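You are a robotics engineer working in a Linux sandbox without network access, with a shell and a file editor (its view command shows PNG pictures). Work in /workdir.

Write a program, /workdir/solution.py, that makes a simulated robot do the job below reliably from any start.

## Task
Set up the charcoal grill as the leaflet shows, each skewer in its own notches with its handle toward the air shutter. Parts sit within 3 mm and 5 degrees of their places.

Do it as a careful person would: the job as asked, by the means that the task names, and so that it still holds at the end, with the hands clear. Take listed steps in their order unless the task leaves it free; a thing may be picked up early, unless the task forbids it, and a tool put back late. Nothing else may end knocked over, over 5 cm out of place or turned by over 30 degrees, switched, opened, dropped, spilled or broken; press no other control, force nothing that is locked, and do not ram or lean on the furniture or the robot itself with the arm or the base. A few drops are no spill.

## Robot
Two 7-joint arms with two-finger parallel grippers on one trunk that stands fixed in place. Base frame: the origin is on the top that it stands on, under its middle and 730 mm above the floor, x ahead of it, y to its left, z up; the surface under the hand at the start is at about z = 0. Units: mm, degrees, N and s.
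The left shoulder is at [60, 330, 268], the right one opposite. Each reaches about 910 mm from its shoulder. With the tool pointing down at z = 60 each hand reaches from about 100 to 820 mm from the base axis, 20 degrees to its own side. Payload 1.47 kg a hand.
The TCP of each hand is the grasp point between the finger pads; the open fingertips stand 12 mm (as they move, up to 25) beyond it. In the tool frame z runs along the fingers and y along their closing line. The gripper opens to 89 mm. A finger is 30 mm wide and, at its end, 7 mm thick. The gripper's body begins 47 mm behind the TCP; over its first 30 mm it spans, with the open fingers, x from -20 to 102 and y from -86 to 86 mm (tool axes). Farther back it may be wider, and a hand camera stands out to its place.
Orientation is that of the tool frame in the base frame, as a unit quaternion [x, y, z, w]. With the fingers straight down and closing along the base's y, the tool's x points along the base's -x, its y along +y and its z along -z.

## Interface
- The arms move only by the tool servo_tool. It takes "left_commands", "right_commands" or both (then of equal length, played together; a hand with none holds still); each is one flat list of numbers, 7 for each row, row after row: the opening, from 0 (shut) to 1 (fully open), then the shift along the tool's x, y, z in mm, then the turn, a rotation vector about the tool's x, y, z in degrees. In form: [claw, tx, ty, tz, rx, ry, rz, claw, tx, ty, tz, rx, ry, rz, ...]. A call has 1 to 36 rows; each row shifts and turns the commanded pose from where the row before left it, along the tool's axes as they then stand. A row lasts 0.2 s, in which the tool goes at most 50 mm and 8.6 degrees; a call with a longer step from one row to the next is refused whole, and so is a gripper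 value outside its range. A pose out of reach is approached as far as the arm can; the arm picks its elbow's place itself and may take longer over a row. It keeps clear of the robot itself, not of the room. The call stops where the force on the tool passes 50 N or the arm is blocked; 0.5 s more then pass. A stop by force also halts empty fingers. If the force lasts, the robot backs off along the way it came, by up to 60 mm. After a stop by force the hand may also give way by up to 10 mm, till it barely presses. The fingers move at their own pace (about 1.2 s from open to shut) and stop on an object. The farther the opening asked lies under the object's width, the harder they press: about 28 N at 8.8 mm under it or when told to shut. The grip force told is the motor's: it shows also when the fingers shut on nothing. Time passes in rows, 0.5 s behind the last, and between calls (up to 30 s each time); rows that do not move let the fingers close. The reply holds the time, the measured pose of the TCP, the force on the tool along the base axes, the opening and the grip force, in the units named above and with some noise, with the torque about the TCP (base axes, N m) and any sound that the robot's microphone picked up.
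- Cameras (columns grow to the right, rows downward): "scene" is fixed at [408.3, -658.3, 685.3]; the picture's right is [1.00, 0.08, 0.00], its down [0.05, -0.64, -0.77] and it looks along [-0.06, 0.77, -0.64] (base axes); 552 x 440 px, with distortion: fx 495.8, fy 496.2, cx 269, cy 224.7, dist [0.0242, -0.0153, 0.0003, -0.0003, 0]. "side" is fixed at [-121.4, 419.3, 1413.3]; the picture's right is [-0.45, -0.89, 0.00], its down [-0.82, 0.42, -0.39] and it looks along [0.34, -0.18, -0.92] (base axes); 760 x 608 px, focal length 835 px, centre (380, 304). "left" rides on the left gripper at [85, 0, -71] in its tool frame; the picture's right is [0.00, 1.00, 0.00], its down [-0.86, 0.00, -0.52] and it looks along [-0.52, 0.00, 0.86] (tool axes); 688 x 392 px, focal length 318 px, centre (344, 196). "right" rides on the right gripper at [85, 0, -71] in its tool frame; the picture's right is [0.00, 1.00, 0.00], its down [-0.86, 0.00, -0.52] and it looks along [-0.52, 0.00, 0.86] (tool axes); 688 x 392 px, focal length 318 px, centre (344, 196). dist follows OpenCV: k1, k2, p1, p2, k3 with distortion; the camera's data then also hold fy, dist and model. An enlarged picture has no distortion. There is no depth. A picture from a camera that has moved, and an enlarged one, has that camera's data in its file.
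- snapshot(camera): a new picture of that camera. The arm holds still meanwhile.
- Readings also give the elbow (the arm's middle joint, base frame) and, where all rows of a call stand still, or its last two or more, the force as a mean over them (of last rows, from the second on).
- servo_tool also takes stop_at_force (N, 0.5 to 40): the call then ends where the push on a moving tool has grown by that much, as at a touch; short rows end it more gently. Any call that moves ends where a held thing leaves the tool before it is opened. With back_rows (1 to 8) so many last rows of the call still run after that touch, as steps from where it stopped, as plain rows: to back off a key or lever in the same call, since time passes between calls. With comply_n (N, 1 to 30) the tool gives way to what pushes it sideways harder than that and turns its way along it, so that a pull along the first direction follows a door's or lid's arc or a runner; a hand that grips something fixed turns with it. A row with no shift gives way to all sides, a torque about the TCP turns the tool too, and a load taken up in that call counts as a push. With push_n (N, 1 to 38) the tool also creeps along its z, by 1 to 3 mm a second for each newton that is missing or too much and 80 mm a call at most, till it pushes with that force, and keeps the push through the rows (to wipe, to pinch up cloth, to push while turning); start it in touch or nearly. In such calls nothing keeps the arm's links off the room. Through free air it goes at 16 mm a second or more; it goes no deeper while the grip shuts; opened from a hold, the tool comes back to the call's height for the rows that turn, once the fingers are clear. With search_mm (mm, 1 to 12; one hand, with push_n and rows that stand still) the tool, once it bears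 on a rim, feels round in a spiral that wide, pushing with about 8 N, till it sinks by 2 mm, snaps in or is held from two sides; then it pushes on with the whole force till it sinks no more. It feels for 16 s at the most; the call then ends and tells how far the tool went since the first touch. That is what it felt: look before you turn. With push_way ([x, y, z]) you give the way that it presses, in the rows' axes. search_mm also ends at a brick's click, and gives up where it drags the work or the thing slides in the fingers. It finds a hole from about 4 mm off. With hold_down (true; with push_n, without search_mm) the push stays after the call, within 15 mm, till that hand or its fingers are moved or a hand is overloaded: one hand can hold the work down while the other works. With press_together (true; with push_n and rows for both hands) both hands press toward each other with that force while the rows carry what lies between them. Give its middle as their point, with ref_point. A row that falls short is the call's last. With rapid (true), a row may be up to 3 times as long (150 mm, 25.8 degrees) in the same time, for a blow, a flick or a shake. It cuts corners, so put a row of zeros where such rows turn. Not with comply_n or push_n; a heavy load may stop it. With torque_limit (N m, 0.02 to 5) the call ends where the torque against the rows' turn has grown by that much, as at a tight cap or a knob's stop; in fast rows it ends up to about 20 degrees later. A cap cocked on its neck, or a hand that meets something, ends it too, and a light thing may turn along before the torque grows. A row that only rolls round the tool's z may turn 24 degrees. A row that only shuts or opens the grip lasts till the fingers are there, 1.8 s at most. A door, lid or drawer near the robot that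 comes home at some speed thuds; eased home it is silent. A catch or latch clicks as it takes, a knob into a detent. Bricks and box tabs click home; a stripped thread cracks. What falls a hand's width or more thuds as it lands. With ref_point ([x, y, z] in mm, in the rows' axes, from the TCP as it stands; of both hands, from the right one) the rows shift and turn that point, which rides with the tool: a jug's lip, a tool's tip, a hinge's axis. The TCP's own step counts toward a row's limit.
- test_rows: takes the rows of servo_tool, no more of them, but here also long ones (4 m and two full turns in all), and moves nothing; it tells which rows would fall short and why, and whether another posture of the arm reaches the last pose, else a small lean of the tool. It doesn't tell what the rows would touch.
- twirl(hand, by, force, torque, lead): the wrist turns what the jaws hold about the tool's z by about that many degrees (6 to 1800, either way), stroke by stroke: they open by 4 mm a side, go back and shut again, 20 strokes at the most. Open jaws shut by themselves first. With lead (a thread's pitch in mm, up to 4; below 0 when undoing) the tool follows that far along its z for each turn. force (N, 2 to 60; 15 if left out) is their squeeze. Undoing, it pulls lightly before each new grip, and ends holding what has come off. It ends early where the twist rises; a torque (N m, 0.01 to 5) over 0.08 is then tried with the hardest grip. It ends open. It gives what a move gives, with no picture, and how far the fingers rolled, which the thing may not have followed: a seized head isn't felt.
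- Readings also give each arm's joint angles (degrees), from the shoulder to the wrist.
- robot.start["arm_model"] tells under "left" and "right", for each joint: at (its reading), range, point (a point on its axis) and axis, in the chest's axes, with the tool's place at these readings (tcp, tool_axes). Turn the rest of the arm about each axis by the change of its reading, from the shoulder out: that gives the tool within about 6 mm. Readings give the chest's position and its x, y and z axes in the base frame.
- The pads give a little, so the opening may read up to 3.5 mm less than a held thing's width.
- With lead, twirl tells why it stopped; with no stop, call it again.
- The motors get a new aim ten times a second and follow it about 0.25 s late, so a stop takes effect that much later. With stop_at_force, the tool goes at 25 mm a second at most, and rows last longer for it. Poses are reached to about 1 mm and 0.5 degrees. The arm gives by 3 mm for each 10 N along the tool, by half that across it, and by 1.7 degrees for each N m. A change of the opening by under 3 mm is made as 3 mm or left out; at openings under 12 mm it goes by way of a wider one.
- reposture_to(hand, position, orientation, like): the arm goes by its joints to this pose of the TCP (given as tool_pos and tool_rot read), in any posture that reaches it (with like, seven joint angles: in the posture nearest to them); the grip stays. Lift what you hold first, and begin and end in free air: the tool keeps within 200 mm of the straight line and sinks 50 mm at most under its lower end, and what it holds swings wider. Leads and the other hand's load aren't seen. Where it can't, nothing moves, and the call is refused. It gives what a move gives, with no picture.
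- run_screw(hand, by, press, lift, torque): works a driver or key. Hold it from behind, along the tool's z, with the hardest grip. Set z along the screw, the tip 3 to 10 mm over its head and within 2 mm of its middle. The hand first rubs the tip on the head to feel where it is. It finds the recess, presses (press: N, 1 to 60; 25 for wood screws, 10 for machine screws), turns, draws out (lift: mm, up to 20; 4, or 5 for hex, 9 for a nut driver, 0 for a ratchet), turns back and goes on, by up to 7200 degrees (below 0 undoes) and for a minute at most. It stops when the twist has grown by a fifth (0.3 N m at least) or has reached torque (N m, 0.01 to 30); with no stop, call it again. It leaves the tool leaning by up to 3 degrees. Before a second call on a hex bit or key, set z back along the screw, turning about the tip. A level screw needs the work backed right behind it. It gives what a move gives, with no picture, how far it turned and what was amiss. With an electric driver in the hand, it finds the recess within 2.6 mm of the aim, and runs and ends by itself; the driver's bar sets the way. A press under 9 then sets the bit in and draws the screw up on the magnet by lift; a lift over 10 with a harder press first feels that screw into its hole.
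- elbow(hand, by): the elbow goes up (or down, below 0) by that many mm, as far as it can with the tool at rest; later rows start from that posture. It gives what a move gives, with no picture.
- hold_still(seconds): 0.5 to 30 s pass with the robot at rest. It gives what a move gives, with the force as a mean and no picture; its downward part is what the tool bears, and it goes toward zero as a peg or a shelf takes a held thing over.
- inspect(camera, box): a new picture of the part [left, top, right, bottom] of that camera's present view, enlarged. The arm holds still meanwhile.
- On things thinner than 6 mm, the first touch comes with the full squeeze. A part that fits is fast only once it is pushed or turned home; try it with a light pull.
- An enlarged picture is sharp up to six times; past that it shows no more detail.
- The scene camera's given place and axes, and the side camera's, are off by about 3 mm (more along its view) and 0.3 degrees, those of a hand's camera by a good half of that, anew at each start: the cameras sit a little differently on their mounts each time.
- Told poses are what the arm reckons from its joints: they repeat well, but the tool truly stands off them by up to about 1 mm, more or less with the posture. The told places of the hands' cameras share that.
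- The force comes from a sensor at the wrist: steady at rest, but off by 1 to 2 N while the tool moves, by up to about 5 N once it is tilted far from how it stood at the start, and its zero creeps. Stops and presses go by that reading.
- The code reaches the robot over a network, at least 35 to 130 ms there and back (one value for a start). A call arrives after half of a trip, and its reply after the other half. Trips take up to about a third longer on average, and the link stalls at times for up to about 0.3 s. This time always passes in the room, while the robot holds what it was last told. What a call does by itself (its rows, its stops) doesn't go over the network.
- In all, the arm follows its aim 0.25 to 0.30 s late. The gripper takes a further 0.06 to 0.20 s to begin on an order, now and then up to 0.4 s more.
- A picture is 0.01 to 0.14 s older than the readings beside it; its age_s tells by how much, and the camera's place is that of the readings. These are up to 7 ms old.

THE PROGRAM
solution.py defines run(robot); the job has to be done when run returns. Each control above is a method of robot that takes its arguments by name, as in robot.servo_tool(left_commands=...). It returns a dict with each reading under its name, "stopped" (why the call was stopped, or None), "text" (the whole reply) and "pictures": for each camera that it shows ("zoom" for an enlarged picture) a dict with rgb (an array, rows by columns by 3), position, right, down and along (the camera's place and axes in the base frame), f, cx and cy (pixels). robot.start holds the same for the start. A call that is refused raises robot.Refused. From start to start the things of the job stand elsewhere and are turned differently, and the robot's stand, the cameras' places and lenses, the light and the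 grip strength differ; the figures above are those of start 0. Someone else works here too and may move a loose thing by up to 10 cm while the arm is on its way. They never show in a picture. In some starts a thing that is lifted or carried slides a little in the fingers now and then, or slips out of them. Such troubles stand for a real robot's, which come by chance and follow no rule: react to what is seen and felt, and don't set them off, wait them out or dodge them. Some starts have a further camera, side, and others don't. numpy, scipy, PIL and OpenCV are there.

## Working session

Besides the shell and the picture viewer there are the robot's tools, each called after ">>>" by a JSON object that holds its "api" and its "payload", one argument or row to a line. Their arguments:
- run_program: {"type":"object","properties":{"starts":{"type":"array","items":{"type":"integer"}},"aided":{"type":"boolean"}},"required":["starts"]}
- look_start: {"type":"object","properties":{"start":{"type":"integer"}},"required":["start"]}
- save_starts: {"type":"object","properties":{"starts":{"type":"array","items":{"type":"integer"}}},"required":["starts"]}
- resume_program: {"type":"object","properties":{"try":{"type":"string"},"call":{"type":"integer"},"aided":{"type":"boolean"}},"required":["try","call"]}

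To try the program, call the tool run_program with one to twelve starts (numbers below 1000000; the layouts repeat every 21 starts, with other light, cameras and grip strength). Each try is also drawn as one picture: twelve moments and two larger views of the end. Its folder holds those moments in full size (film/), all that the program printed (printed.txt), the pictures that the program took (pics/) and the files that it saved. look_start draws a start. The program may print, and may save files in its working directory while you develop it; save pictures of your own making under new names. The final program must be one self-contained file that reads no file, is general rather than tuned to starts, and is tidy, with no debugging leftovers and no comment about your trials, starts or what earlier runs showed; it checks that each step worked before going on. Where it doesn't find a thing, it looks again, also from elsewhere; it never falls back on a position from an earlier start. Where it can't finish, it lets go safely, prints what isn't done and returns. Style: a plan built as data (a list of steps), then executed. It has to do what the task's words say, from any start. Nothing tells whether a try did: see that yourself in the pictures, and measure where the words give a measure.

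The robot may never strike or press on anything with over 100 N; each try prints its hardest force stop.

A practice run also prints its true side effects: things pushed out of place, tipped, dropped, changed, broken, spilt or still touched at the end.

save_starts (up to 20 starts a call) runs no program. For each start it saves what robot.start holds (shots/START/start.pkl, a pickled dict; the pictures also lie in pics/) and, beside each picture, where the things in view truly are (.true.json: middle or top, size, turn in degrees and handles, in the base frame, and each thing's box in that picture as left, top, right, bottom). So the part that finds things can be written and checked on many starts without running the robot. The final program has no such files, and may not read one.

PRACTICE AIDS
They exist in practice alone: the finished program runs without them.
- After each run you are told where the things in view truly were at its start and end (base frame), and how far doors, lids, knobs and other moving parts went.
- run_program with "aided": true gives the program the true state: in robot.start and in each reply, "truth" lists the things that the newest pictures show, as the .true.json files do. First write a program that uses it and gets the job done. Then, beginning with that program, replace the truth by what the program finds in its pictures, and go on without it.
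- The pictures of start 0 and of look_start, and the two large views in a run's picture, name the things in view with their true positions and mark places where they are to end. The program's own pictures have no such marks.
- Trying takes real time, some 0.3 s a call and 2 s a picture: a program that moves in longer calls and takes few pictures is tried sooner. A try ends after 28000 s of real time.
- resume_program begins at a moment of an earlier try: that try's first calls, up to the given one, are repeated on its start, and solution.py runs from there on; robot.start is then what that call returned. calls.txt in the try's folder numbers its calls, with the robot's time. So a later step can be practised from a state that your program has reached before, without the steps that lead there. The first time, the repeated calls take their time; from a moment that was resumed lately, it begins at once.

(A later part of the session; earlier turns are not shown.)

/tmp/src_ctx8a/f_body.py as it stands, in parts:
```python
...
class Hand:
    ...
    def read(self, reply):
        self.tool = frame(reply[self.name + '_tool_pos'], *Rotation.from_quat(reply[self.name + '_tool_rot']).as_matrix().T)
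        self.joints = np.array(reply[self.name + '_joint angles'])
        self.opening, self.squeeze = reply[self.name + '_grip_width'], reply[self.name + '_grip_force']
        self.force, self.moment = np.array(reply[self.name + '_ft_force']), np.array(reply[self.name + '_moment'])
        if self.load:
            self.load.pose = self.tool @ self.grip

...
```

```bash
cd /workdir && sed -n 250,290p src/h_job.py; cat src/d_search.py
```

```text
        hand, touch, shift = self.choose_slide(thing)
        body, thing.fallen = self.body, True
        if touch.deep:
            self.descend(hand, thing, touch)
            body.follow(hand, [raised(hand.tool, 1), pose(shift + 4.5 * unit(shift) + Z) @ hand.tool], 3, stop_at_force=9)
        elif body.follow(hand, [raised(self.close_in(hand, thing, touch), -7)], 1.5, stop_at_force=2.5):
            body.press(hand, pose(shift) @ hand.tool, 3)
        else:
            raise Trouble(f'the fingers missed the {thing.name}')
        note('slid', offset(thing.pose @ touch.tool, hand.tool), hand.force)  #D
        thing.pose = pose((hand.tool - thing.pose @ touch.tool)[:3, 3] * [1, 1, 0]) @ thing.pose
        self.withdraw(hand)

    def take(self, hand, thing, grasp):
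        """Shuts the fingers on a thing.

        Jaws that stall press hard, so a soft thing gets them anew, half a millimetre narrower each time, until they just hold it."""
        for asked in np.arange(grasp.width, grasp.width - 6, -0.5) if grasp.soft else [0]:
            if hand.asked < asked + 5:
                self.body.set_fingers(hand, asked + 6)
            self.body.set_fingers(hand, asked)
            if hand.pinches(grasp, self.body.mean_squeeze(hand)):
                hand.load, hand.grasp = thing, grasp
                hand.grip = hand.taken = inv(grasp.tool @ nudge(offset(thing.pose @ grasp.tool, hand.tool) * [1, 0, 1, 0, 1, 0]))
                return
        raise Trouble(f'the fingers missed the {thing.name}')

    def see_load(self, hand, picture):
        """Measures how the thing sits in the fingers, unless they hide it; they let it shift only in the plane of their pads.

        It has slid if it fits much better elsewhere. The shutter is not judged so: seen edge-on, it fits in many poses."""
        thing, pads = hand.load, hand.tool @ pose((fingertip(hand.grasp.width) - 8) * Z)
        expected = hand.tool @ hand.taken

        def fitted(x, z, shift, turn):
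            T = pads @ pose((x, 0, z)) @ inv(pads) @ expected
            return measure(thing.kind.shape, T, [picture], (shift, 0.3, shift, 0.3, turn, 0.3), self.eyes.others(thing), pads)

        T, sureness, share = fitted(0, 0, 1.5, thing.kind.play)
        if share < 0.1:
            return


# ---------------------------------------------------------------- searching

SURE = 0.14         # a fit with less sureness than this is not trusted
FAINT = 0.07        # with less than this, a thing is not where it was expected
NEAREST_WALL = 660  # until the wall behind the table has been seen, it is taken to be this near


def ranked(options):
    """Options that begin with their score, the best first."""
    return sorted(options, key=lambda option: -option[0])


class Chart:
    """What some pictures show of a region besides the known things, as maps from above at any height."""

    CELL, WAYS = 4, 12

    def __init__(self, pictures, low, high, known=()):
        self.pictures, self.known, self.low = pictures, known, np.array(low, float)
        xs, ys = (np.arange(a, b, self.CELL) for a, b in zip(low, high))
        self.grid = np.stack(np.meshgrid(xs, ys, [0.0], indexing='ij'), -1)[:, :, 0]
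        self.seen, self.maps = {}, {}

    def weights(self, z):
        """How much each picture counts in each cell at this height."""
        if z not in self.seen:
            coarse = self.grid[1::3, 1::3] + z * Z
            screens = solids(thing for thing in self.known if thing.kind.tall)
            self.seen[z] = [p.sees(coarse.reshape(-1, 3), screens).reshape(coarse.shape[:2]) for p in self.pictures]
        seen = np.array([cv2.resize(np.float32(s), self.grid.shape[1::-1]) for s in self.seen[z]])
        return zip(self.pictures, seen / (seen.sum(0) + 0.4))

    @cached_property
    def strange_edges(self):
        """For each picture, the edge pixels that belong to none of the known things."""
        strange = {}
        for picture in self.pictures:
            free = picture.without(self.known).novelty.T[tuple(picture.edge_pixels[0].T)] > 0.4
            strange[picture] = [values[free] for values in picture.edge_pixels]
        return strange

    def edges(self, z):
        """For each direction, the map of the edges that run that way."""
        if z not in self.maps:
            total = 0
            for picture, weight in self.weights(z):
                pixels, tangents, strengths = self.strange_edges[picture]
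                points = picture.on_level(pixels, z)
                ways = picture.on_level(pixels + tangents, z) - points
                ways = np.rint(np.arctan2(ways[:, 1], ways[:, 0]) / np.pi * self.WAYS).astype(int) % self.WAYS
                cells = np.rint((points - self.low) / self.CELL).astype(int)
                inside = (cells >= 0).all(1) & (cells < weight.shape).all(1)
                layer = np.zeros((*weight.shape, self.WAYS), np.float32)
                np.maximum.at(layer, (*cells[inside].T, ways[inside]), strengths[inside])
                layer = np.maximum(layer, 0.7 * np.maximum(np.roll(layer, 1, 2), np.roll(layer, -1, 2)))
                total = total + weight[..., None] * np.maximum(layer, 0.7 * cv2.dilate(layer, None))
            self.maps[z] = np.moveaxis(total - 0.5 * cv2.blur(total, (9, 9)), 2, 0).copy()
        return self.maps[z]

    def colour(self, z, index):
        """The map of a colour of the palette."""
        if (z, index) not in self.maps:
            self.maps[z, index] = sum(weight * picture.shows(self.grid + z * Z, index) for picture, weight in self.weights(z))
        return self.maps[z, index]

    def way(self, heading):
        return round(heading / 180 * self.WAYS) % self.WAYS

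    def total(self, marks, yaw):
        """With a thing's origin in each cell and at this yaw, the mean of the maps under its marks."""
        rows, columns = self.grid.shape[:2]
        total, turn = np.zeros((rows, columns), np.float32), pose(z=yaw)[:2, :2] / self.CELL
        for point, way, colour in marks:
            i, j = np.rint(turn @ point[:2]).astype(int)
            z = 6 * round(point[2] / 6)
            if abs(i) < rows and abs(j) < columns:
                layer = self.colour(z, colour) if way is None else self.edges(z)[self.way(way + yaw)]
                total[max(-i, 0):rows + min(-i, 0), max(-j, 0):columns + min(-j, 0)] += (
                    layer[max(i, 0):rows + min(i, 0), max(j, 0):columns + min(j, 0)])
        return total / max(len(marks), 1)

    def gaps(self, z, obstacles):
        """How far each cell at this height is from the obstacles."""
        coarse = self.grid[1::3, 1::3] + z * Z
        gaps = clearance(obstacles, coarse.reshape(-1, 1, 3), enough=100.0).reshape(coarse.shape[:2])
        return cv2.resize(gaps, self.grid.shape[1::-1])

    def scores(self, marks, yaw):
        """With a thing's origin in each cell and at this yaw, how well its edges and colours show."""
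        edges, faces, beside = (self.total(some, yaw) for some in marks)
        return edges * np.sqrt(cv2.dilate(np.maximum(faces - 0.5 * beside, 0), None) + 0.02)

    def ground(self, i, j, yaw):
        return pose(self.grid[i, j], z=yaw)

    def candidates(self, kind, rest, allowed=True):
        """The best few ground poses in the allowed cells for a thing lying as rest, each with its score."""
        marks = top_view(kind.shape, rest)
        size = max(norm(point[:2]) for point, *_ in marks[0])
        period = 180 if len(kind.twins) > 1 and np.allclose(rest[:3, :3], np.eye(3)) else 360
        peaks, found = [], []
        for yaw in np.linspace(0, period, int(period * np.clip(size / 400, 1 / 6, 1 / 2.5)), endpoint=False):
            score = self.scores(marks, yaw) * allowed
            for _ in range(4):
                i, j = np.unravel_index(score.argmax(), score.shape)
                peaks.append((score[i, j], self.ground(i, j, yaw), yaw))
                score[max(i - 5, 0):i + 6, max(j - 5, 0):j + 6] = -1
        for score, T, yaw in ranked(peaks):
            if len(found) < 8 and all(norm((T - U)[:3, 3]) > 22 or 30 < (yaw - turn) % period < period - 30 for _, U, turn in found):
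                found.append((score, T, yaw))
        return [(score, T) for score, T, _ in found if score > 0]


class Heap(Chart):
    """A chart for a thing that has fallen onto the known things, and lies as it would settle on them."""

    def __init__(self, pictures, low, high, known, kind):
        super().__init__(pictures, low, high, known)
        self.margin = int(2 * kind.radius / self.CELL)
        heights = np.zeros(np.add(self.grid.shape[:2], 2 * self.margin), np.int16)
        for thing in known:
            points = apply(thing.pose, surface_points(thing.kind.shape.boxes, self.CELL))
            cells = np.rint((points[:, :2] - self.low) / self.CELL).astype(int) + self.margin
            inside = (cells >= 0).all(1) & (cells < heights.shape).all(1)
            np.maximum.at(heights, tuple(cells[inside].T), points[inside, 2].astype(np.int16))
        self.kind, self.heights, self.stacks, self.steep = kind, heights, {}, False
        self.under = self.cells = self.planes = None    # the thing's underside; where it is off the table, and its slopes and height there

    def stack(self, way, colour):
        """The maps of a colour, or of the edges that run one way, at all heights."""
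        if (way, colour) not in self.stacks:
            self.stacks[way, colour] = np.array([self.colour(z, colour) if way is None else self.edges(z)[way] for z in range(0, 180, 6)])
        return self.stacks[way, colour]

    def total(self, marks, yaw):
        total, turn = np.zeros(self.grid.shape[:2], np.float32), pose(z=yaw)[:2, :2] / self.CELL
        found, planes = np.zeros(len(self.cells[0]), np.float32), self.planes[self.cells]
        for point, way, colour in marks:
            stack = self.stack(None if way is None else self.way(way + yaw), colour)
            levels = np.rint((planes @ [*point[:2], 1] + point[2]) / 6).astype(int)
            cells = np.add(self.cells, np.rint(turn @ point[:2]).astype(int)[:, None])
            found += stack.take(np.ravel_multi_index((levels, *cells), stack.shape, 'clip'))
        total[self.cells] = found / max(len(marks), 1)
        return total

    def settled(self, below):
        """The cells in which the thing lies on something, with its slopes and height there."""
        cells = np.nonzero((below.max(0) > 5) & (below.max(0) < 150))
        below = below[(slice(None), *cells)]
        slopes = np.array(list(itertools.product(*[np.arange(-int(reach / 15), int(reach / 15) + 1) * 8 / reach
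                                                   for reach in np.abs(self.under[:, :2]).max(0)])))
        lifts = np.array([(below - (self.under @ [*slope, 1]).astype(np.int16)[:, None]).max(0) for slope in slopes])
        best = (lifts + 10 * norm(slopes, axis=1)[:, None]).argmin(0)
        return cells, np.c_[slopes[best], lifts[best, np.arange(len(best))]]

    def propped(self, below):
        """Likewise for a thing that stands on its lowest edge, against something higher."""
        feet = below[self.under[:, 2] < self.under[:, 2].min() + 6].min(0)
        cells = np.nonzero((feet < 120) & (cv2.dilate(below.max(0), np.ones((5, 5))) > feet + 12))
        return cells, np.outer(feet[cells], Z)

    def scores(self, marks, yaw):
        rows, columns = self.grid.shape[:2]
        corners = np.rint(self.under[:, :2] @ pose(z=-yaw)[:2, :2] / self.CELL).astype(int) + self.margin
        below = np.array([self.heights[i:i + rows, j:j + columns] for i, j in corners])
        self.cells, planes = self.propped(below) if self.steep else self.settled(below)
        self.planes = np.zeros((rows, columns, 3))
        self.planes[self.cells] = planes
        return super().scores(marks, yaw)

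    def ground(self, i, j, yaw):
        along, across, lift = self.planes[i, j]
        return pose(self.grid[i, j] + lift * Z, math.degrees(math.atan(across)), -math.degrees(math.atan(along)), yaw)

    def likeliest(self, rests):
        """The best few ways for the thing to lie as one of the rests, each as score, ground pose and rest."""
        options = []
        for rest in rests:
            points = apply(rest, surface_points(self.kind.shape.cores, 3))
            points = points[np.argsort(points[:, 2])] - points[:, 2].min() * Z
            spacing = math.sqrt(np.ptp(points[:, :2], axis=0).prod() / 70)
            self.under = points[np.unique(points[:, :2] // spacing, axis=0, return_index=True)[1]]
            self.steep = self.kind.tilt(rest) > 30
            options += [(score, ground, rest) for score, ground in self.candidates(self.kind, rest)]
        return ranked(options)[:8]


def top_view(shape, T):
    """What to look for from above, as (point, heading, colour): the edges, the faces, and spots just beside the shape."""
    def some(rows, count):
        return np.random.default_rng(0).permutation(np.flatnonzero(rows))[:count]

    eye = apply(inv(T), T[:3, 3] + 2000 * Z)
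    points, sides, shows = shape.outline(eye)
    points, sides, ways = apply(T, points), sides @ T[:3, :3].T, shape.edges[:, 3:6] @ T[:3, :3].T
    shows &= np.abs(ways[:, 2]) < 0.6
    beside = points + 7 * sides
    outside = shows & ~hidden_by(shape.boxes, apply(inv(T), beside - 300 * Z), eye, 3)
    colour = np.bincount(shape.face_colours).argmax()
    return ([(points[i], heading(ways[i]), None) for i in some(shows, 50)],
            [(apply(T, shape.faces[i]), None, shape.face_colours[i]) for i in some(shape.facing(eye), 25)],
            [(beside[i], None, colour) for i in some(outside, 15)])


def has_room(kind, T, others, slack=4):
    """Whether a thing can lie like that: on something, not inside anything, and not in the place of one of its kind."""
    points = apply(T, kind.shape.faces)[None]
    bearers, alike = (solids(filter(test, others)) for test in (lambda o: o.kind is not LEAFLET, lambda o: o.kind is kind))
    return (clearance([TABLE], points)[0] > -4 and clearance(solids(others), points)[0] > -slack
            and clearance([TABLE, *bearers], points)[0] < 13
            and clearance(alike, points.mean(1, keepdims=True))[0] > 5 and clearance(alike, points)[0] > -2)


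def measure(shape, T, pictures, spread, others, about=None):
    """Fits a thing's shape to the pictures. Returns its pose, how sure that is and how much of it shows (both 0 to 1)."""
    T, strength, count = fit(shape, T, pictures, spread, solids(others), about)
    tint, share = colour_match(shape, T, pictures, solids(others))
    if DEBUG: DEBUG.append((strength, count, tint, share, T))  #D
    return T, strength * count / (count + 15) * math.sqrt(tint), share


def wobble(kind, rest, T, props):
    """How far a thing at T that lies about as rest may be tilted about x and y, degrees. It is more if one of the props is near."""
    propped = clearance(solids(props), apply(T, kind.shape.points)[None])[0] < 8
    loose = np.degrees(3 / np.abs(apply(rest, kind.shape.points)[:, 1::-1]).max(0))
    return np.where([propped, propped and not kind.round], np.maximum(loose, kind.wobble), kind.wobble)


def find(kind, pictures, low, high, others, supports=(), fallen=False):
    """The poses in a region in which a thing fits the pictures, each after its sureness; the best first.

    It lies on the table or on a support; if it has fallen, on any side and on anything, or it leans on something."""
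    def possible(options):
        return [option for option in ranked(options) if has_room(kind, option[1] @ option[2], others, 8 if fallen else 4)]

    def measured(ground, rest):
        tilts = wobble(kind, rest, ground @ rest, others if fallen else ())
        spread = np.r_[2.5, 2.5, 2.5 if kind.grasps else 0.5, tilts, 1.5] * (1.4 if fallen else 1)
        T, sureness, share = measure(kind.shape, ground @ rest, pictures, spread, others, ground @ pose(apply(rest, kind.shape.middle) * Z))
        return sureness * min(share / 0.6 if fallen else 1, 1), T @ inv(rest), rest

    def refined(options):
        found = [measured(ground, rest) for score, ground, rest in options if score > 0.55 * max(option[0] for option in options)]
        for _, ground, rest in possible(found)[:2 + fallen] + ranked(found)[:2 * fallen]:
            found.append(measured(slid(kind.shape, ground @ rest, pictures, solids(others), 35) @ inv(rest), rest))
        for _, ground, rest in possible(found)[:len(kind.twins) == 1]:
            found.append(measured(ground @ HALF_TURN, rest))
        return [(sureness, ground @ rest) for sureness, ground, rest in possible(found)]

    flat = []
    for level in {0}.union(*(thing.kind.levels for thing in supports)):
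        under = [thing for thing in supports if level in thing.kind.levels]
        chart = Chart(pictures, low, high, [thing for thing in others if thing not in under])
        allowed = (chart.gaps(level + 3, solids(chart.known)) > 0) & (chart.gaps(level, solids(under) or [TABLE]) < 40)
        flat += [(score, raised(ground, level), rest) for rest in kind.rests + kind.spills * fallen if allowed.any()
                 for score, ground in chart.candidates(kind, raised(rest, level), allowed)]
    if not fallen:
        return refined(possible(flat)[:8])
    heap = Heap(pictures, low, high, others, kind)
    found = refined(possible(flat)[:8] + heap.likeliest(kind.sides))
    return found if found and found[0][0] > 1.5 * SURE else ranked(found + refined(heap.likeliest(kind.leans)))


def table_colour(pictures):
    grid = np.stack(np.meshgrid(np.arange(100, 700, 10), np.arange(-400, 520, 10), [0]), -1).reshape(-1, 3)
    return np.median(np.vstack([sample(p.colour, p.pixels(grid[p.sees(grid)])[0][None])[0]
                                for p in pictures]), 0)


def table_ends(pictures):
    """The y of the table's right and left end; it is 1.3 m long."""
    chart = Chart(pictures, (150, -1000), (700, 1100))
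    ys = chart.grid[0, :, 1]
    shown = sum(weight for _, weight in chart.weights(0)).sum(0)
    covered = np.cumsum(np.clip(chart.colour(0, 0).sum(0) - 0.2 * shown - 1, -10, 10))
    lengths = ys - ys[:, None]
    gains = np.where((lengths > 0) & (lengths < 1320), covered - covered[:, None], -np.inf)
    return ys[list(np.unravel_index(gains.argmax(), gains.shape))]


def table_back(pictures, y):
    """The x at which the table ends at the wall behind it, round about this y. None if that does not show."""
    chart = Chart(pictures, (NEAREST_WALL - 30, y - 250), (900, y + 250))
    shown = sum(weight for _, weight in chart.weights(0))
    shares = chart.colour(0, 0) / (shown + 1e-3)
    drops = ((shares[:-6] - shares[6:]) * (np.minimum(shown[:-6], shown[6:]) > 0.5)).sum(1)
    near = drops > 0.8 * drops.max()
    return chart.grid[3 + near.argmax(), 0, 0] + 4 if drops.max() > 7 else None


def camera_mount(pictures):
    """Where a camera sits on its tool, from the open fingers in its pictures. It may be well off along its view."""
    start, views = pose(-CAMERA[:3, 3]), [copy.copy(picture) for picture in pictures]
    for picture in views:
        picture.tool, picture.fingers = start, picture.fingers[:0]
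    fits = [fit(finger_shape(), pose(by * CAMERA[:3, 2]) @ start, views, (2, 2, 2, 0.15, 0.15, 0.15), about=AS_IS) for by in range(-12, 13, 3)]
    return inv(ranked((strength, T) for T, strength, _ in fits)[0][1]) @ start @ CAMERA
```

```bash
cd /workdir && for s in 147 151 152 153 154 155 159; do echo "== $s"; cat runs/058_start$s/printed.txt; done; cat dev/lg.sh dev/sm.sh; grep -n -B12 -A3 TROUBLE runs/058_start147/log.txt | cut -c1-200 | head -120
```

```text
== 147
air shutter into its guides: the left arm was stopped: stopped in row 2 (left hand): the force on the tool changed by as much as was asked; the commanded pose now lies on the row's line, as far along as the tool got
air shutter into its guides: the air shutter slipped out of the fingers
grate onto the ledges: the fingers missed the grate
The grill is set up.
== 151
second charcoal stick onto the grate: the charcoal stick has been moved
front rail into its brackets: the rail does not go in
The grill is set up.
== 152
grate onto the ledges: the fingers missed the grate
first charcoal stick onto the grate: the charcoal stick slipped out of the fingers
The grill is set up.
== 153
chicken skewer into the left notches: the fingers missed the chicken skewer
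chicken skewer into the left notches: the chicken skewer is not in its place
The grill is set up.
== 154
meatball skewer into the right notches: the meatball skewer is not in its place
The grill is set up.
== 155
grate onto the ledges: the grate has been moved
The grill is set up.
== 159
first charcoal stick onto the grate: the charcoal stick slipped out of the fingers
second charcoal stick onto the grate: the charcoal stick slipped out of the fingers
The grill is set up.
#!/bin/bash
# lg.sh RUN a b : the log between two calls, tightened
awk -v a=$2 -v b=$3 '{c=substr($1,2)+0} c>=a && c<=b' /workdir/runs/$1/log.txt | sed -E 's/ +/ /g; s/\[ /[/g; s/ \]/]/g; s/ [0-9]+s\]/]/' | grep -vE "${4:-squeeze|at grasp|from above}" | cut -c1-150
#!/bin/bash
# sm.sh RUNPREFIX : what happened after each drop or trouble
for d in /workdir/runs/$1*; do echo "== $d"; grep -E "DROP|TROUBLE|Error|PLACED|cpu" $d/log.txt | sed -E 's/ +/ /g; s/ (into|onto) (the|its) [a-z ]*//; s/ out of the fingers//' | cut -c1-${2:-110}; done
16-[69 148s] seen grill [281.6 133.5  -0.2] -97.1 up [0. 0. 1.] 0.29
17-[83 178s] seen air shutter [655.5 -97.4   2.1] -63.0 up [-0.01  0.96  0.29] 0.22
18-[83 178s] choose air shutter left 0 0 cost 2.0 pick [ 0.5 10. ] put [0.5 0.5]
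19-[94 197s] from above [ 0.47 -0.71  0.06 -0.53  0.02  0.16]
20-[98 205s] before grasp [ 0.03  0.38 -0.68 -0.14  0.05  0.06] 0.28
21-[102 211s] at grasp [ 0.35 -0.12  0.15 -0.12 -0.11 -0.15] [ 0.7 -0.1  0.1]
22-[105 215s] squeeze [27.2, 27.2] 64.1
23-[108 218s] in hand [0.15 0.18 0.09] [ 0.5   0.41 -0.21] 0.31 0 [ 0.4  0.  -1.3]
24-[114 229s] in hand [-0.75 -1.07 -0.03] [ 0.5   0.41 -0.21] 0.24 0 [ 0.4 -0.3 -0.8]
25-[114 229s] grill [-0.12  0.47  0.09 -0.02 -0.    0.08] 0.24
26-[117 235s] in hand [-0.72 -0.98 -0.  ] [ 0.5   0.41 -0.21] 0.27 0 [ 0.5 -0.1 -0.9]
27-[117 235s] grill [-0.28 -0.1   0.25 -0.05  0.   -0.04] 0.24
28:[118 236s] TROUBLE the left arm was stopped: stopped in row 2 (left hand): the force on the tool changed by as much as was asked; the commanded pose now lies on the row's line, as far along as the 
29-[126 257s] laid [-0.03  3.17  0.13  0.43  0.12  0.23]
30-[136 273s] seen grill [281.9 133.6   0.4] -97.1 up [-0.  0.  1.] 0.27
31-[149 300s] seen air shutter [623.2 -66.1   1.9] -59.7 up [-0.01  0.96  0.29] 0.26
32-[149 300s] choose air shutter left 1 0 cost 4.3 pick [ 1.5 10. ] put [0.6 0.6]
33-[159 321s] from above [ 0.79 -0.78 -0.03 -0.64 -0.08  0.1 ]
34-[163 330s] before grasp [-0.16  0.25 -0.16  0.02  0.05  0.04] 0.29
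35-[165 334s] at grasp [ 0.27 -0.33  0.36  0.32  0.2   0.41] [0.2 0.1 0.1]
36-[168 338s] squeeze [26.9, 27.1] 64.1
37-[169 340s] STOPPED servo_tool stopped in row 6 (left hand): the held thing left the tool; the commanded pose is now the measured one
38-[171 342s] squeeze [22.7, 22.8] 0.0
39:[171 342s] TROUBLE the air shutter slipped out of the fingers
40-[180 356s] seen grill [281.6 133.4   0.1] -97.1 up [-0.  0.  1.] 0.3
41-[192 380s] seen air shutter [626.1 -69.    2.5] -61.2 up [0.01 0.95 0.3 ] 0.27
42-[192 380s] choose air shutter left 0 0 cost 7.8 pick [ 3.2 10. ] put [1.5 1.5]
--
50-[224 439s] in hand [-0.09 -0.27 -0.03] [-0.17  0.08 -0.11] 0.12 0 [ 0.4 -0.3 -0.8]
51-[224 439s] grill [-0.11  0.3   0.17 -0.06 -0.   -0.1 ] 0.24
52-[225 441s] entry [ 0.27  0.18  0.31  0.07 -0.17 -0.16] [ 0.  -0.3 -0.7] [ 0.01 -0.1  -0.01]
53-[226 442s] leant [-0.02 -0.8  -0.14 -0.31  0.16  0.22] [ 0.2 -0.3 -0.8] [ 0.   -0.07  0.  ]
54-[227 446s] lowered [ 0.31  0.59 -2.04  0.23 -0.21  0.14] [ 0.3  0.1 -0.4] [-0.02 -0.08  0.02]
55-[246 480s] PLACED air shutter into its guides [-0.01 -0.55  0.18  1.04  0.08  0.03] 0.29 True
56-[259 503s] seen grate [267.1 525.4  -1.2] 116.5 up [-0. -0.  1.] 0.35
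57-[259 503s] choose grate left 5 0 cost 0.0 pick [ 0. inf] put [0. 0.]
58-[262 508s] from above [-0.07 -0.29  0.6  -0.25 -0.   -0.09]
59-[266 517s] before grasp [ 0.62 -2.91  0.18  0.24 -0.07  0.25] 0.08
60-[271 523s] at grasp [ 0.3  -0.13  0.31  0.36  0.05  0.31] [0.  0.1 0.4]
61-[274 527s] squeeze [22.8, 22.7] 0.0
62:[274 527s] TROUBLE the fingers missed the grate
63-[283 542s] seen grate [276.4 581.1  -1.3] 116.9 up [0. 0. 1.] 0.36
64-[283 542s] choose grate left 7 0 cost 2.4 pick [1.2 inf] put [1. 0.]
65-[287 553s] from above [-0.12 -0.38  0.6  -0.35 -0.01 -0.11]
```

```bash
cd /workdir && grep -nE "^\[?(11[5-9]|120)\b" runs/058_start147/replies.txt | cut -c1-600 | head; head -c 600 runs/058_start147/replies.txt; echo; sed -n 113,122p runs/058_start147/calls.txt | cut -c1-250; echo; grep -B22 -A8 "does not go in" runs/058_start151/log.txt | sed -E 's/ +/ /g' | cut -c1-180
```

```text
95:115 servo_tool {'left_commands': (18, [0.0, -3.32, -0.01, 3.67, 0.01, 0.0, -0.01]), 'stop_at_force': 8} clock: 233.3 | left_tool_pos: [202.8, 143.3, 163.2] | left_tool_rot: [0.056, 0.933, 0.022, -0.355] | left_ft_force: [0.4, -0.1, -0.9] | left_moment: [0.0, -0.02, 0.01] | left_grip_width: 64.1 | left_grip_force: 28.1 | left_joint angles: [33.9, -9.6, 0.2, 141.4, 17.9, 86.7, -160.0] | left_elbow: [61.9, 328.0, 566.1] | right_tool_pos: [-236.8, -845.5, 312.1] | right_tool_rot: [0.999, -0.041, -0.003, 0.0] | right_ft_force: [0.0, -0.6, -0.2] | right_moment: [0.08, -0.02, -0.02] | right_grip_w
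96:116 hold_still {'seconds': 0.7} clock: 234.6 | left_tool_pos: [203.0, 143.3, 163.4] | left_tool_rot: [0.056, 0.933, 0.022, -0.355] | left_ft_force: [0.5, -0.1, -0.9] | left_mean force: [0.49, -0.07, -0.94] | left_moment: [0.0, -0.01, 0.01] | left_grip_width: 64.1 | left_grip_force: 27.7 | left_joint angles: [33.9, -9.6, 0.2, 141.4, 17.8, 86.8, -160.0] | left_elbow: [61.9, 328.0, 566.1] | right_tool_pos: [-236.8, -845.5, 312.1] | right_tool_rot: [0.999, -0.041, -0.003, 0.0] | right_ft_force: [0.1, -0.5, -0.1] | right_mean force: [0.04, -0.55, -0.2] | right_moment: [0.08, -0.01, -0.02] | righ
97:118 servo_tool {'left_commands': (2, [0.0, -4.77, 0.2, -0.96, -0.01, 0.06, 0.1]), 'stop_at_force': 8} clock: 236.2 | left_tool_pos: [208.7, 143.1, 161.0] | left_tool_rot: [0.056, 0.932, 0.022, -0.358] | left_ft_force: [0.8, 0.3, 0.3] | left_moment: [0.02, -0.02, 0.0] | left_grip_width: 64.1 | left_grip_force: 27.8 | left_joint angles: [33.7, -8.2, 0.0, 140.5, 17.6, 86.7, -160.5] | left_elbow: [69.1, 324.0, 565.9] | right_tool_pos: [-236.8, -845.5, 312.1] | right_tool_rot: [0.999, -0.041, -0.003, 0.0] | right_ft_force: [0.1, -0.5, -0.1] | right_moment: [0.07, -0.01, -0.02] | right_grip_width
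98:119 servo_tool {'left_commands': (10, [0.0, 6.17, 0.01, -6.85, -0.0, -0.0, 0.0])} clock: 238.8 | left_tool_pos: [207.4, 143.3, 252.6] | left_tool_rot: [0.055, 0.932, 0.021, -0.358] | left_ft_force: [0.6, 0.2, -1.1] | left_moment: [-0.03, 0.02, 0.03] | left_grip_width: 64.1 | left_grip_force: 27.9 | left_joint angles: [33.4, -15.5, -0.5, 131.7, 17.4, 102.2, -156.2] | left_elbow: [37.1, 346.1, 564.0] | right_tool_pos: [-236.8, -845.5, 312.1] | right_tool_rot: [0.999, -0.041, -0.003, 0.0] | right_ft_force: [0.1, -0.6, -0.2] | right_moment: [0.09, 0.01, -0.02] | right_grip_width: 88.8 | right_g
99:120 reposture_to {'hand': 'left'} clock: 241.0 | left_tool_pos: [373.2, 38.9, 336.2] | left_tool_rot: [-0.151, 0.988, 0.002, 0.001] | left_ft_force: [0.7, -0.1, -1.2] | left_moment: [0.0, 0.12, 0.0] | left_grip_width: 64.1 | left_grip_force: 28.3 | left_joint angles: [41.6, -9.9, 1.3, 109.8, 0.1, 80.2, -119.8] | left_elbow: [59.8, 328.2, 565.9] | right_tool_pos: [-236.9, -845.4, 312.1] | right_tool_rot: [0.999, -0.041, -0.003, 0.0] | right_ft_force: [0.0, -0.6, -0.1] | right_moment: [0.09, -0.01, -0.02] | right_grip_width: 88.8 | right_grip_force: 0.1 | right_joint angles: [-118.3, 24.7, -2
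1 reposture_to {'hand': 'right'} clock: 2.0 | left_tool_pos: [360.5, 153.0, 332.4] | left_tool_rot: [0.0, 1.0, 0.0, 0.001] | left_ft_force: [-0.1, -0.1, -0.1] | left_moment: [0.01, -0.02, 0.0] | left_grip_width: 88.8 | left_grip_force: 0.0 | left_joint angles: [61.5, -28.3, -23.9, 123.8, -11.2, 82.4, -138.3] | left_elbow: [32.9, 424.9, 549.1] | right_tool_pos: [435.6, -395.6, 415.1] | right_tool_rot: [0.369, 0.929, -0.035, 0.023] | right_ft_force: [-0.2, 0.5, -0.3] | right_moment: [-0.09, -0.03, 0.0] | right_grip_width: 88.8 | right_grip_force: 0.1 | right_joint angles: [17.6, -19.0, -19.0, 10
113 228.8 s hold_still
114 229.0 s snapshot
115 233.3 s servo_tool
116 234.6 s hold_still
117 234.7 s snapshot
118 236.2 s servo_tool
119 238.8 s servo_tool
120 241.0 s reposture_to
121 243.0 s reposture_to
122 244.3 s reposture_to

[377 657s] in hand [ 1. -0.02 -0.39] [-0.18 0.4 -0.27] 0.15 0.26 [ 0.2 -0.3 -2.9]
[377 657s] grill [ 1.16 0.64 -0.04 -0.01 -0.01 0.11] 0.3
[380 662s] in hand [0.93 0.24 0.12] [-0.18 0.4 -0.27] 0.15 0.2 [ 0.1 -0.3 -2.8]
[380 662s] grill [ 0.61 0.11 -0.18 0. -0.03 0.04] 0.29
[385 667s] entry [-0.27 -0. -0.56 -0.16 -0.17 0.2 ] [-0.2 -0.6 -3.3] [ 0.07 -0.03 0.01]
[386 668s] lowered [-0.36 0. 12.34 -0.16 -0.17 0.2 ] [-0.3 -0.8 -2.6] [ 0.12 -0.03 0.03]
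[387 669s] lowered [-0.04 0.31 12.34 -0.16 -0.17 -0.04] [ 0.3 -0.6 -3.1] [0.1 0.07 0.03]
[388 686s] felt [ 3.22 -0.97 12.93 0.39 0.32 -0.96] [ 3. -4.7 1.5] [-0.14 0.12 0.5 ]
[389 694s] STOPPED servo_tool stopped in row 3 (left hand): it sank and bears again, or is held from two sides; the commanded pose is now the measured one
[389 694s] felt [ 2.43 -10.18 6.93 -3.95 2.9 -5. ] [ 0.2 0.6 -2.6] [ 0.02 -0.06 0.17]
[403 719s] seen grill [298.6 267. -0.7] -161.3 up [ 0. -0. 1.] 0.33
[414 744s] in hand [0.09 0.24 0.42] [-0.18 0.4 -0.27] 0.16 0.25 [ 0.3 -0.3 -3.2]
[414 744s] grill [ 1.39 -0.39 -0.1 -0. -0.01 -0.16] 0.28
[417 750s] in hand [-0.14 0.15 1.23] [-0.18 0.4 -0.27] 0.17 0.24 [-1.1 -0.5 -0.6]
[417 750s] grill [ 0.51 0.09 -0.07 0. -0.04 0.05] 0.26
[418 752s] entry [ 0.42 0.62 -0.34 0.24 -0.06 0.05] [ 0.7 -0.6 -1.5] [ 0.08 -0.17 -0.02]
[419 753s] lowered [ 0.47 0.53 12.96 0.09 -0.27 0.17] [-0.2 -0.3 -2.3] [ 0.06 -0.06 0.05]
[420 754s] lowered [ 0.3 0.15 12.86 0.18 -0.4 0.05] [ 0. -0.6 -2.8] [ 0.03 -0.03 -0.02]
[421 766s] STOPPED servo_tool stopped in row 3 (left hand): it sank and bears again, or is held from two sides; the commanded pose is now the measured one
[421 766s] felt [-4.87 0.51 12.07 -0.67 0.09 1. ] [ 1.4 1.3 -2.2] [ 0.03 -0.04 -0.61]
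[422 772s] STOPPED servo_tool stopped in row 3 (left hand): it sank and bears again, or is held from two sides; the commanded pose is now the measured one
[422 772s] felt [-4.44 0.02 7.57 0.1 0.54 0.75] [ 0.6 -1.1 -2.8] [ 0.04 -0.02 -0.43]
[423 774s] TROUBLE the rail does not go in
[430 789s] laid [-0.57 0.09 6.8 -0.11 -0.37 -0.28]
[439 802s] seen rail [538. 129.4 1.3] 149.6 up [-0. 0.01 1. ] 0.22
[439 802s] choose rail left 2 0 cost 2.4 pick [1.2 0. ] put [1. 1.]
[442 810s] from above [-0.47 0.34 0. 0.09 -0. -0.02]
[446 819s] before grasp [-0.19 -0.14 0.05 -0.01 -0.02 -0.11] 0.38
[451 825s] at grasp [-0.88 -0.35 -0.33 -0.09 0.3 -0.07] [-0.3 -0.4 -0.4]
[454 828s] squeeze [27.9, 27.9] 5.9
[457 831s] in hand [-0.19 -0.15 0.31] [-0.82 -0.55 0.21] 0.27 0.28 [ 0.3 -0.4 -3. ]
```

```bash
cd /workdir && for s in 152 153 154; do echo == $s; grep -B8 -A6 -E "TROUBLE the fingers missed" runs/058_start$s/log.txt | sed -E 's/ +/ /g' | cut -c1-160; done; for s in 153 154; do echo == $s; tail -42 runs/058_start$s/log.txt | grep -vE "still|squeeze" | sed -E 's/ +/ /g' | cut -c1-160; done
```

```text
== 152
[116 233s] lowered [ 0.03 0.04 -0.63 -0.11 0.02 0.19] [-3.4 0.1 -0.9] [-0.05 -0.03 0.08]
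[133 263s] PLACED air shutter into its guides [-0.29 -1.22 0.23 0.58 -0.01 -0.01] 0.17 True
[140 273s] seen grate [158.3 588.6 -1.9] 100.3 up [-0. -0. 1.] 0.41
[140 273s] choose grate left 0 0 cost 0.0 pick [ 0. inf] put [0. 0.]
[143 280s] from above [-0.55 0.63 0.96 -0.22 0.06 0.01]
[147 289s] before grasp [-0.54 5.23 -0.7 0.14 0.02 0.45] 0.13
[152 295s] at grasp [ 0.26 -0.04 -0.99 0.08 -0.2 0.04] [0. 0.3 0.1]
[155 298s] squeeze [22.5, 22.6] 0.0
[155 298s] TROUBLE the fingers missed the grate
[164 313s] seen grate [138.4 657.7 -2.2] 100.1 up [ 0.01 -0.01 1. ] 0.44
[164 313s] choose grate left 5 0 cost 2.0 pick [ 1. inf] put [1. 0.]
[167 321s] from above [-0.14 -0.61 1.03 -0.1 0.12 0.04]
[171 331s] before grasp [-0.15 0.04 0.31 0.03 0.08 -0.08] 0.43
[176 337s] at grasp [-0.59 -0.02 0.55 0.1 -0.15 -0.18] [-0.1 0.1 -0.3]
[179 341s] squeeze [28.1, 27.4] 14.0
== 153
[421 719s] still second charcoal stick onto the grate [ 1.04 -0.1 -1.52 0.1 -0.08 -0.05] 0.28 True
[421 719s] still back rail into its brackets [ 0.32 -0.18 -1.61 -0.01 -0.13 -0.13] 0.29 True
[435 742s] seen chicken skewer [ 396.5 -174.3 12.5] 5.8 up [ 0. -0. 1.] 0.36
[435 742s] choose chicken skewer left 2 0 cost 1.2 pick [0.4 0. ] put [0.9 inf]
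[447 767s] from above [ 0. 0. 0. -0. 0. -0.]
[451 775s] before grasp [-0.35 -0.12 0.08 -1.02 0. -0.03] 0.36
[455 781s] at grasp [-0.08 -0.18 -0.23 0.22 0.08 0.45] [ 0.1 -0.3 1.3]
[458 784s] squeeze [19.9, 18.7] 0.0
[458 784s] TROUBLE the fingers missed the chicken skewer
[475 815s] seen chicken skewer [ 461.5 -236.5 12.5] 7.5 up [-0. 0. 1.] 0.39
[475 815s] choose chicken skewer left 4 0 cost 4.7 pick [1.9 0. ] put [2.4 inf]
[487 842s] from above [ 0. 0. 0. -0. 0. 0.]
[491 851s] before grasp [-0.21 -0.35 0.06 0.16 -0. -0.1 ] 0.29
[496 857s] at grasp [ 0.71 0.13 -0.28 0.1 0.22 -0.34] [ 0. -0.4 1.9]
[499 861s] squeeze [22.9, 23.5] 3.3
== 154
== 153
[583 994s] before grasp [-0.15 -0.04 0.03 -0. -0.02 0.1 ] 0.35
[585 998s] at grasp [ 0.52 0.54 0.26 -0.11 0.06 -0.09] [ 0.5 -0.5 0.7]
[591 1004s] in hand [ 0.09 0.48 -0.2 ] [ 0.57 0.34 -0.44] 0.25 0.26 [ 0.5 -0.6 0.3]
[596 1012s] in hand [ 0.18 0.29 -0.12] [ 0.57 0.34 -0.44] 0.18 0.19 [0.6 0.3 0.7]
[596 1012s] grill [ 0.39 0.47 -0.34 0. -0. 0.05] 0.23
[599 1017s] in hand [0.07 0.2 0.03] [ 0.57 0.34 -0.44] 0.17 0.18 [0.6 0.2 0.7]
[599 1017s] grill [ 0.1 -0.16 -0.07 0. -0.01 -0.07] 0.19
[604 1021s] entry [-0.3 0.65 0.3 -0.13 0.2 0.02] [0.6 0.4 0.8] [-0.08 0.05 0.01]
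[605 1024s] lowered [-0.02 0.92 1.87 -0.24 -0.26 0.08] [0.2 0.7 1.6] [-0.1 -0.05 0.02]
[614 1036s] PLACED pepper skewer into the middle notches [ 0.46 0.44 -0.47 0.03 0.09 0.12] 0.43 True
[628 1061s] seen meatball skewer [174. 68.7 11.9] 76.9 up [-0. -0.01 1. ] 0.35
[628 1061s] choose meatball skewer left 52 0 cost 1.0 pick [ 0.9 13.5] put [0. 0.]
[639 1082s] from above [-0.34 -0.28 0.01 0.4 0. -0.14]
[643 1090s] before grasp [-0.38 -0.72 0.22 0.11 0. 0.05] 0.28
[646 1095s] at grasp [0.13 0.66 0.27 0.12 0.06 0.08] [0.5 0.1 1.3]
[662 1112s] in hand [-0.35 -0.06 0.07] [ 0.08 0.28 -0.07] 0.21 0.22 [0.7 0. 0.8]
[666 1120s] in hand [-0.18 -0.12 -0.33] [ 0.08 0.28 -0.07] 0.18 0.21 [0.8 0.7 1. ]
[666 1120s] grill [-0.06 0.15 -0.7 -0.01 -0.02 -0.13] 0.25
[669 1125s] in hand [ 0.2 0.14 -0.72] [ 0.08 0.28 -0.07] 0.2 0.22 [0.6 0.8 1. ]
[669 1125s] grill [-0.06 -0.38 -0.15 0.01 0.01 0.19] 0.25
[670 1126s] entry [-0.28 -0.18 -0.12 0.25 -0.14 -0.06] [0.6 0.7 1. ] [-0.11 0.03 0.02]
[671 1129s] lowered [-0.18 -0.23 -1.14 -0.21 0.21 0.01] [0.6 0.6 2. ] [-0.11 0.05 0. ]
[680 1141s] PLACED meatball skewer into the right notches [ 0.34 -0.48 -0.15 -0.02 0.05 0. ] 0.37 True
[680 1141s] cpu 124.29
== 154
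[624 1077s] PLACED meatball skewer into the right notches [ 0.72 -2.05 -0.96 -0.07 0.07 -0.31] 0.29 True
[637 1130s] dropped in? [ 0.69 -1.99 -0.19 -0.09 -0.01 -0.2 ] 0.34
[643 1139s] seen meatball skewer [234.4 127.1 129.1] -99.0 up [-0. 0. 1.] 0.25
[643 1139s] choose meatball skewer right 50 0 cost 0.0 pick [0. 0.] put [0. 0.]
[646 1150s] from above [-0.12 1.27 -0.26 1.19 0. 0.04]
[650 1156s] before grasp [ 0.04 -0.23 0.03 -0.02 0. 0.04] 0.2
[653 1160s] at grasp [ 0.28 -0.52 -0.03 -0.04 0.22 -0.1 ] [ 0.7 0.2 -0.3]
[686 1198s] in hand [-0.76 -1.45 -1.39] [ 0.28 -0.13 0.21] 0.15 0.16 [ 1.3 0.4 -1.4]
[690 1202s] in hand [-0.63 -0.93 -0.66] [ 0.28 -0.13 0.21] 0.17 0.17 [ 0.7 -0.1 -1.1]
[690 1202s] grill [0.13 0.25 0.58 0.09 0.01 0.24] 0.23
[698 1213s] in hand [-0.62 -0.97 -0.7 ] [ 0.28 -0.13 0.21] 0.15 0.16 [ 0.4 0. -0.9]
[698 1213s] grill [-0.17 0.02 -0.06 0.1 0.01 0. ] 0.21
[718 1234s] entry [ 0.36 0.06 -0.47 -0.24 -0.07 -0.23] [ 0.8 -0.2 -0.6] [0.03 0.14 0.01]
[724 1243s] lowered [ 0.3 -0.26 -0.96 -0.24 -0.07 -0.23] [ 0.5 0.2 -0.4] [-0.05 0.09 0.01]
[733 1255s] PLACED meatball skewer into the right notches [ 0.65 -1.51 -0.53 0. 0.03 -0.13] 0.34 True
[733 1255s] cpu 166.24
```

```bash
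cd /workdir && cat > dev/t_stats.py <<'E'
import glob,re,sys,collections,numpy as np
pre=collections.defaultdict(list); inh=collections.defaultdict(list)
for d in sorted(glob.glob('/workdir/runs/05[3-9]_*')+glob.glob('/workdir/runs/06*')):
    try: L=open(d+'/log.txt').read().splitlines()
    except: continue
    if any('DROP' in l for l in L): continue
    name=None; seen=None
    for i,l in enumerate(L):
        l=re.sub(r' +',' ',l)
        m=re.search(r'\] seen (.*?) \[.*\] ([\d.]+)$',l)
        if m: seen=(m.group(1),float(m.group(2)))
        m=re.search(r'\] choose (.*?) (left|right)',l)
        if m: name=m.group(1)
        nxt=next((x for x in L[i:] if 'TROUBLE' in x or 'PLACED' in x or 'laid' in x),'')
        out=re.sub(r'.*TROUBLE','T',nxt)[:40] if 'TROUBLE' in nxt else 'ok'
        m=re.search(r'before grasp \[(.*)\] ([\d.]+)$',l)
        if m: pre[name].append((float(m.group(2)),out,d[-12:],l[:12]))
        m=re.search(r'in hand \[.*?\] \[.*?\] ([\d.]+) ([\d.]+) ',l)
        if m and float(m.group(2))>0: inh[name].append((round((float(m.group(2))-0.02)/max(float(m.group(1)),.01),2),m.group(1),m.group(2),out,d[-12:],l[:6]))
for k,v in pre.items():
    print(k,len(v),'median',np.median([x[0] for x in v])); 
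    for x in sorted(v)[:7]: print('    ',x)
print()
for k,v in inh.items():
    print(k,len(v))
    for x in sorted(v,reverse=True)[:14]:
        if x[0]>1.15: print('    ',x)
E
dev/py dev/t_stats.py
```

```text
air shutter 74 median 0.28
     (0.07, 'ok', '056_start139', '[315 587s] b')
     (0.13, 'T the right arm falls short', '056_start136', '[149 309s] b')
     (0.15, 'T the right arm falls short', '056_start136', '[383 772s] b')
     (0.16, 'ok', '057_start140', '[135 264s] b')
     (0.17, 'T the right arm falls short', '056_start136', '[323 658s] b')
     (0.18, 'T the right arm falls short', '056_start136', '[208 427s] b')
     (0.18, 'ok', '055_start118', '[147 302s] b')
grate 45 median 0.36
     (0.02, 'T the grate has been moved', '055_start124', '[375 862s] b')
     (0.07, 'T the grate has been moved', '058_start155', '[193 374s] b')
     (0.08, 'T the fingers missed the grate', '058_start147', '[266 517s] b')
     (0.13, 'T the fingers missed the grate', '058_start152', '[147 289s] b')
     (0.24, 'ok', '058_start154', '[148 284s] b')
     (0.29, 'ok', '056_start128', '[214 407s] b')
     (0.29, 'ok', '056_start137', '[191 358s] b')
charcoal stick 91 median 0.3
     (0.01, 'T the charcoal stick has been moved', '056_start127', '[258 466s] b')
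     (0.01, 'T the charcoal stick has been moved', '056_start131', '[262 451s] b')
     (0.01, 'T the charcoal stick has been moved', '058_start151', '[236 433s] b')
     (0.19, 'ok', '058_start158', '[255 479s] b')
     (0.21, 'ok', '055_start118', '[250 475s] b')
     (0.21, 'ok', '056_start126', '[270 517s] b')
     (0.21, 'ok', '056_start137', '[250 488s] b')
rail 85 median 0.39
     (0.17, 'ok', '058_start156', '[389 774s] b')
     (0.26, 'ok', '056_start131', '[347 595s] b')
     (0.28, 'T the rail slipped out of the fingers', '055_start120', '[293 532s] b')
     (0.28, 'ok', '056_start137', '[393 747s] b')
     (0.28, 'ok', '058_start158', '[403 721s] b')
     (0.31, 'ok', '056_start129', '[350 624s] b')
     (0.31, 'ok', '056_start136', '[930 1783s] ')
chicken skewer 44 median 0.31
     (0.16, 'ok', '057_start142', '[439 786s] b')
     (0.21, 'ok', '058_start150', '[400 667s] b')
     (0.23, 'ok', '056_start130', '[378 661s] b')
     (0.24, 'ok', '055_start121', '[429 781s] b')
     (0.24, 'ok', '056_start126', '[478 861s] b')
     (0.25, 'ok', '056_start134', '[477 834s] b')
     (0.25, 'ok', '058_start151', '[506 918s] b')
pepper skewer 55 median 0.39
     (0.0, 'T the pepper skewer has been moved', '055_start120', '[470 851s] b')
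     (0.0, 'T the pepper skewer has been moved', '057_start140', '[510 869s] b')
     (0.21, 'ok', '056_start137', '[525 981s] b')
     (0.23, 'T the pepper skewer has slid in the fing', '057_start143', '[455 787s] b')
     (0.24, 'ok', '057_start143', '[533 935s] b')
     (0.25, 'ok', '057_start142', '[514 911s] b')
     (0.26, 'ok', '058_start147', '[607 1103s] ')
meatball skewer 43 median 0.29
     (0.2, 'ok', '058_start154', '[650 1156s] ')
     (0.21, 'ok', '055_start122', '[821 1534s] ')
     (0.21, 'ok', '056_start139', '[779 1356s] ')
     (0.21, 'ok', '057_start143', '[660 1154s] ')
     (0.22, 'T the meatball skewer slipped out of the', '056_start134', '[587 1014s] ')
     (0.23, 'ok', '057_start142', '[559 1007s] ')
     (0.23, 'ok', '057_start142', '[628 1109s] ')

None 9
     (2.7, '0.1', '0.29', 'T the air shutter has slid in the finger', '053_start106', '[146 2')
     (2.7, '0.1', '0.29', 'T the air shutter has slid in the finger', '053_start106', '[130 2')
     (2.6, '0.1', '0.28', 'ok', '053_start106', '[150 2')
     (2.6, '0.1', '0.28', 'T the air shutter has slid in the finger', '053_start106', '[142 2')
     (2.6, '0.1', '0.28', 'T the air shutter has slid in the finger', '053_start106', '[138 2')
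     (2.6, '0.1', '0.28', 'T the air shutter has slid in the finger', '053_start106', '[134 2')
     (2.6, '0.1', '0.28', 'T the air shutter has slid in the finger', '053_start106', '[126 2')
     (1.48, '0.21', '0.33', 'T the air shutter has slid in the finger', '053_start106', '[115 2')
     (1.26, '0.19', '0.26', 'T the air shutter has slid in the finger', '053_start106', '[118 2')
grate 123
charcoal stick 248
     (1.7, '0.1', '0.19', 'T the charcoal stick has slid in the fin', '056_start126', '[239 4')
     (1.67, '0.12', '0.22', 'ok', '055_start118', '[263 4')
     (1.5, '0.1', '0.17', 'ok', '056_start128', '[343 6')
     (1.5, '0.08', '0.14', 'ok', '056_start136', '[824 1')
     (1.4, '0.1', '0.16', 'ok', '058_start153', '[310 5')
     (1.38, '0.13', '0.2', 'ok', '058_start156', '[256 5')
     (1.38, '0.08', '0.13', 'ok', '058_start158', '[327 5')
     (1.38, '0.08', '0.13', 'ok', '057_start157', '[222 4')
     (1.37, '0.19', '0.28', 'ok', '057_start140', '[251 4')
     (1.36, '0.11', '0.17', 'T the charcoal stick has slid in the fin', '056_start126', '[236 4')
     (1.35, '0.23', '0.33', 'T the charcoal stick has slid in the fin', '056_start126', '[232 4')
     (1.33, '0.18', '0.26', 'ok', '058_start153', '[260 4')
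     (1.33, '0.09', '0.14', 'ok', '058_start150', '[221 3')
     (1.31, '0.13', '0.19', 'ok', '055_start121', '[211 4')
rail 250
     (1.7, '0.1', '0.19', 'ok', '055_start122', '[613 1')
     (1.6, '0.15', '0.26', 'T the rail does not go in', '058_start151', '[377 6')
     (1.56, '0.16', '0.27', 'T the rail slipped out of the fingers', '056_start127', '[468 8')
     (1.5, '0.2', '0.32', 'T the rail slipped out of the fingers', '056_start127', '[471 8')
     (1.44, '0.16', '0.25', 'T the rail does not go in', '058_start151', '[414 7')
     (1.35, '0.2', '0.29', 'ok', '056_start127', '[530 9')
     (1.33, '0.21', '0.3', 'ok', '056_start134', '[383 6')
     (1.32, '0.28', '0.39', 'ok', '056_start134', '[379 6')
     (1.3, '0.27', '0.37', 'T the rail slipped out of the fingers', '056_start127', '[434 7')
     (1.3, '0.27', '0.37', 'T the rail slipped out of the fingers', '056_start127', '[431 7')
     (1.29, '0.17', '0.24', 'T the rail does not go in', '058_start151', '[417 7')
     (1.27, '0.22', '0.3', 'ok', '056_start137', '[365 6')
     (1.2, '0.25', '0.32', 'ok', '055_start122', '[541 9')
     (1.2, '0.15', '0.2', 'T the rail does not go in', '058_start151', '[380 6')
chicken skewer 125
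     (1.43, '0.07', '0.12', 'ok', '056_start128', '[499 8')
pepper skewer 129
     (1.32, '0.19', '0.27', 'ok', '056_start127', '[678 1')
meatball skewer 123
     (1.36, '0.14', '0.21', 'T the meatball skewer slipped out of the', '056_start134', '[615 1')
     (1.33, '0.15', '0.22', 'T the meatball skewer slipped out of the', '056_start134', '[612 1')
     (1.26, '0.19', '0.26', 'ok', '057_start146', '[758 1')
```

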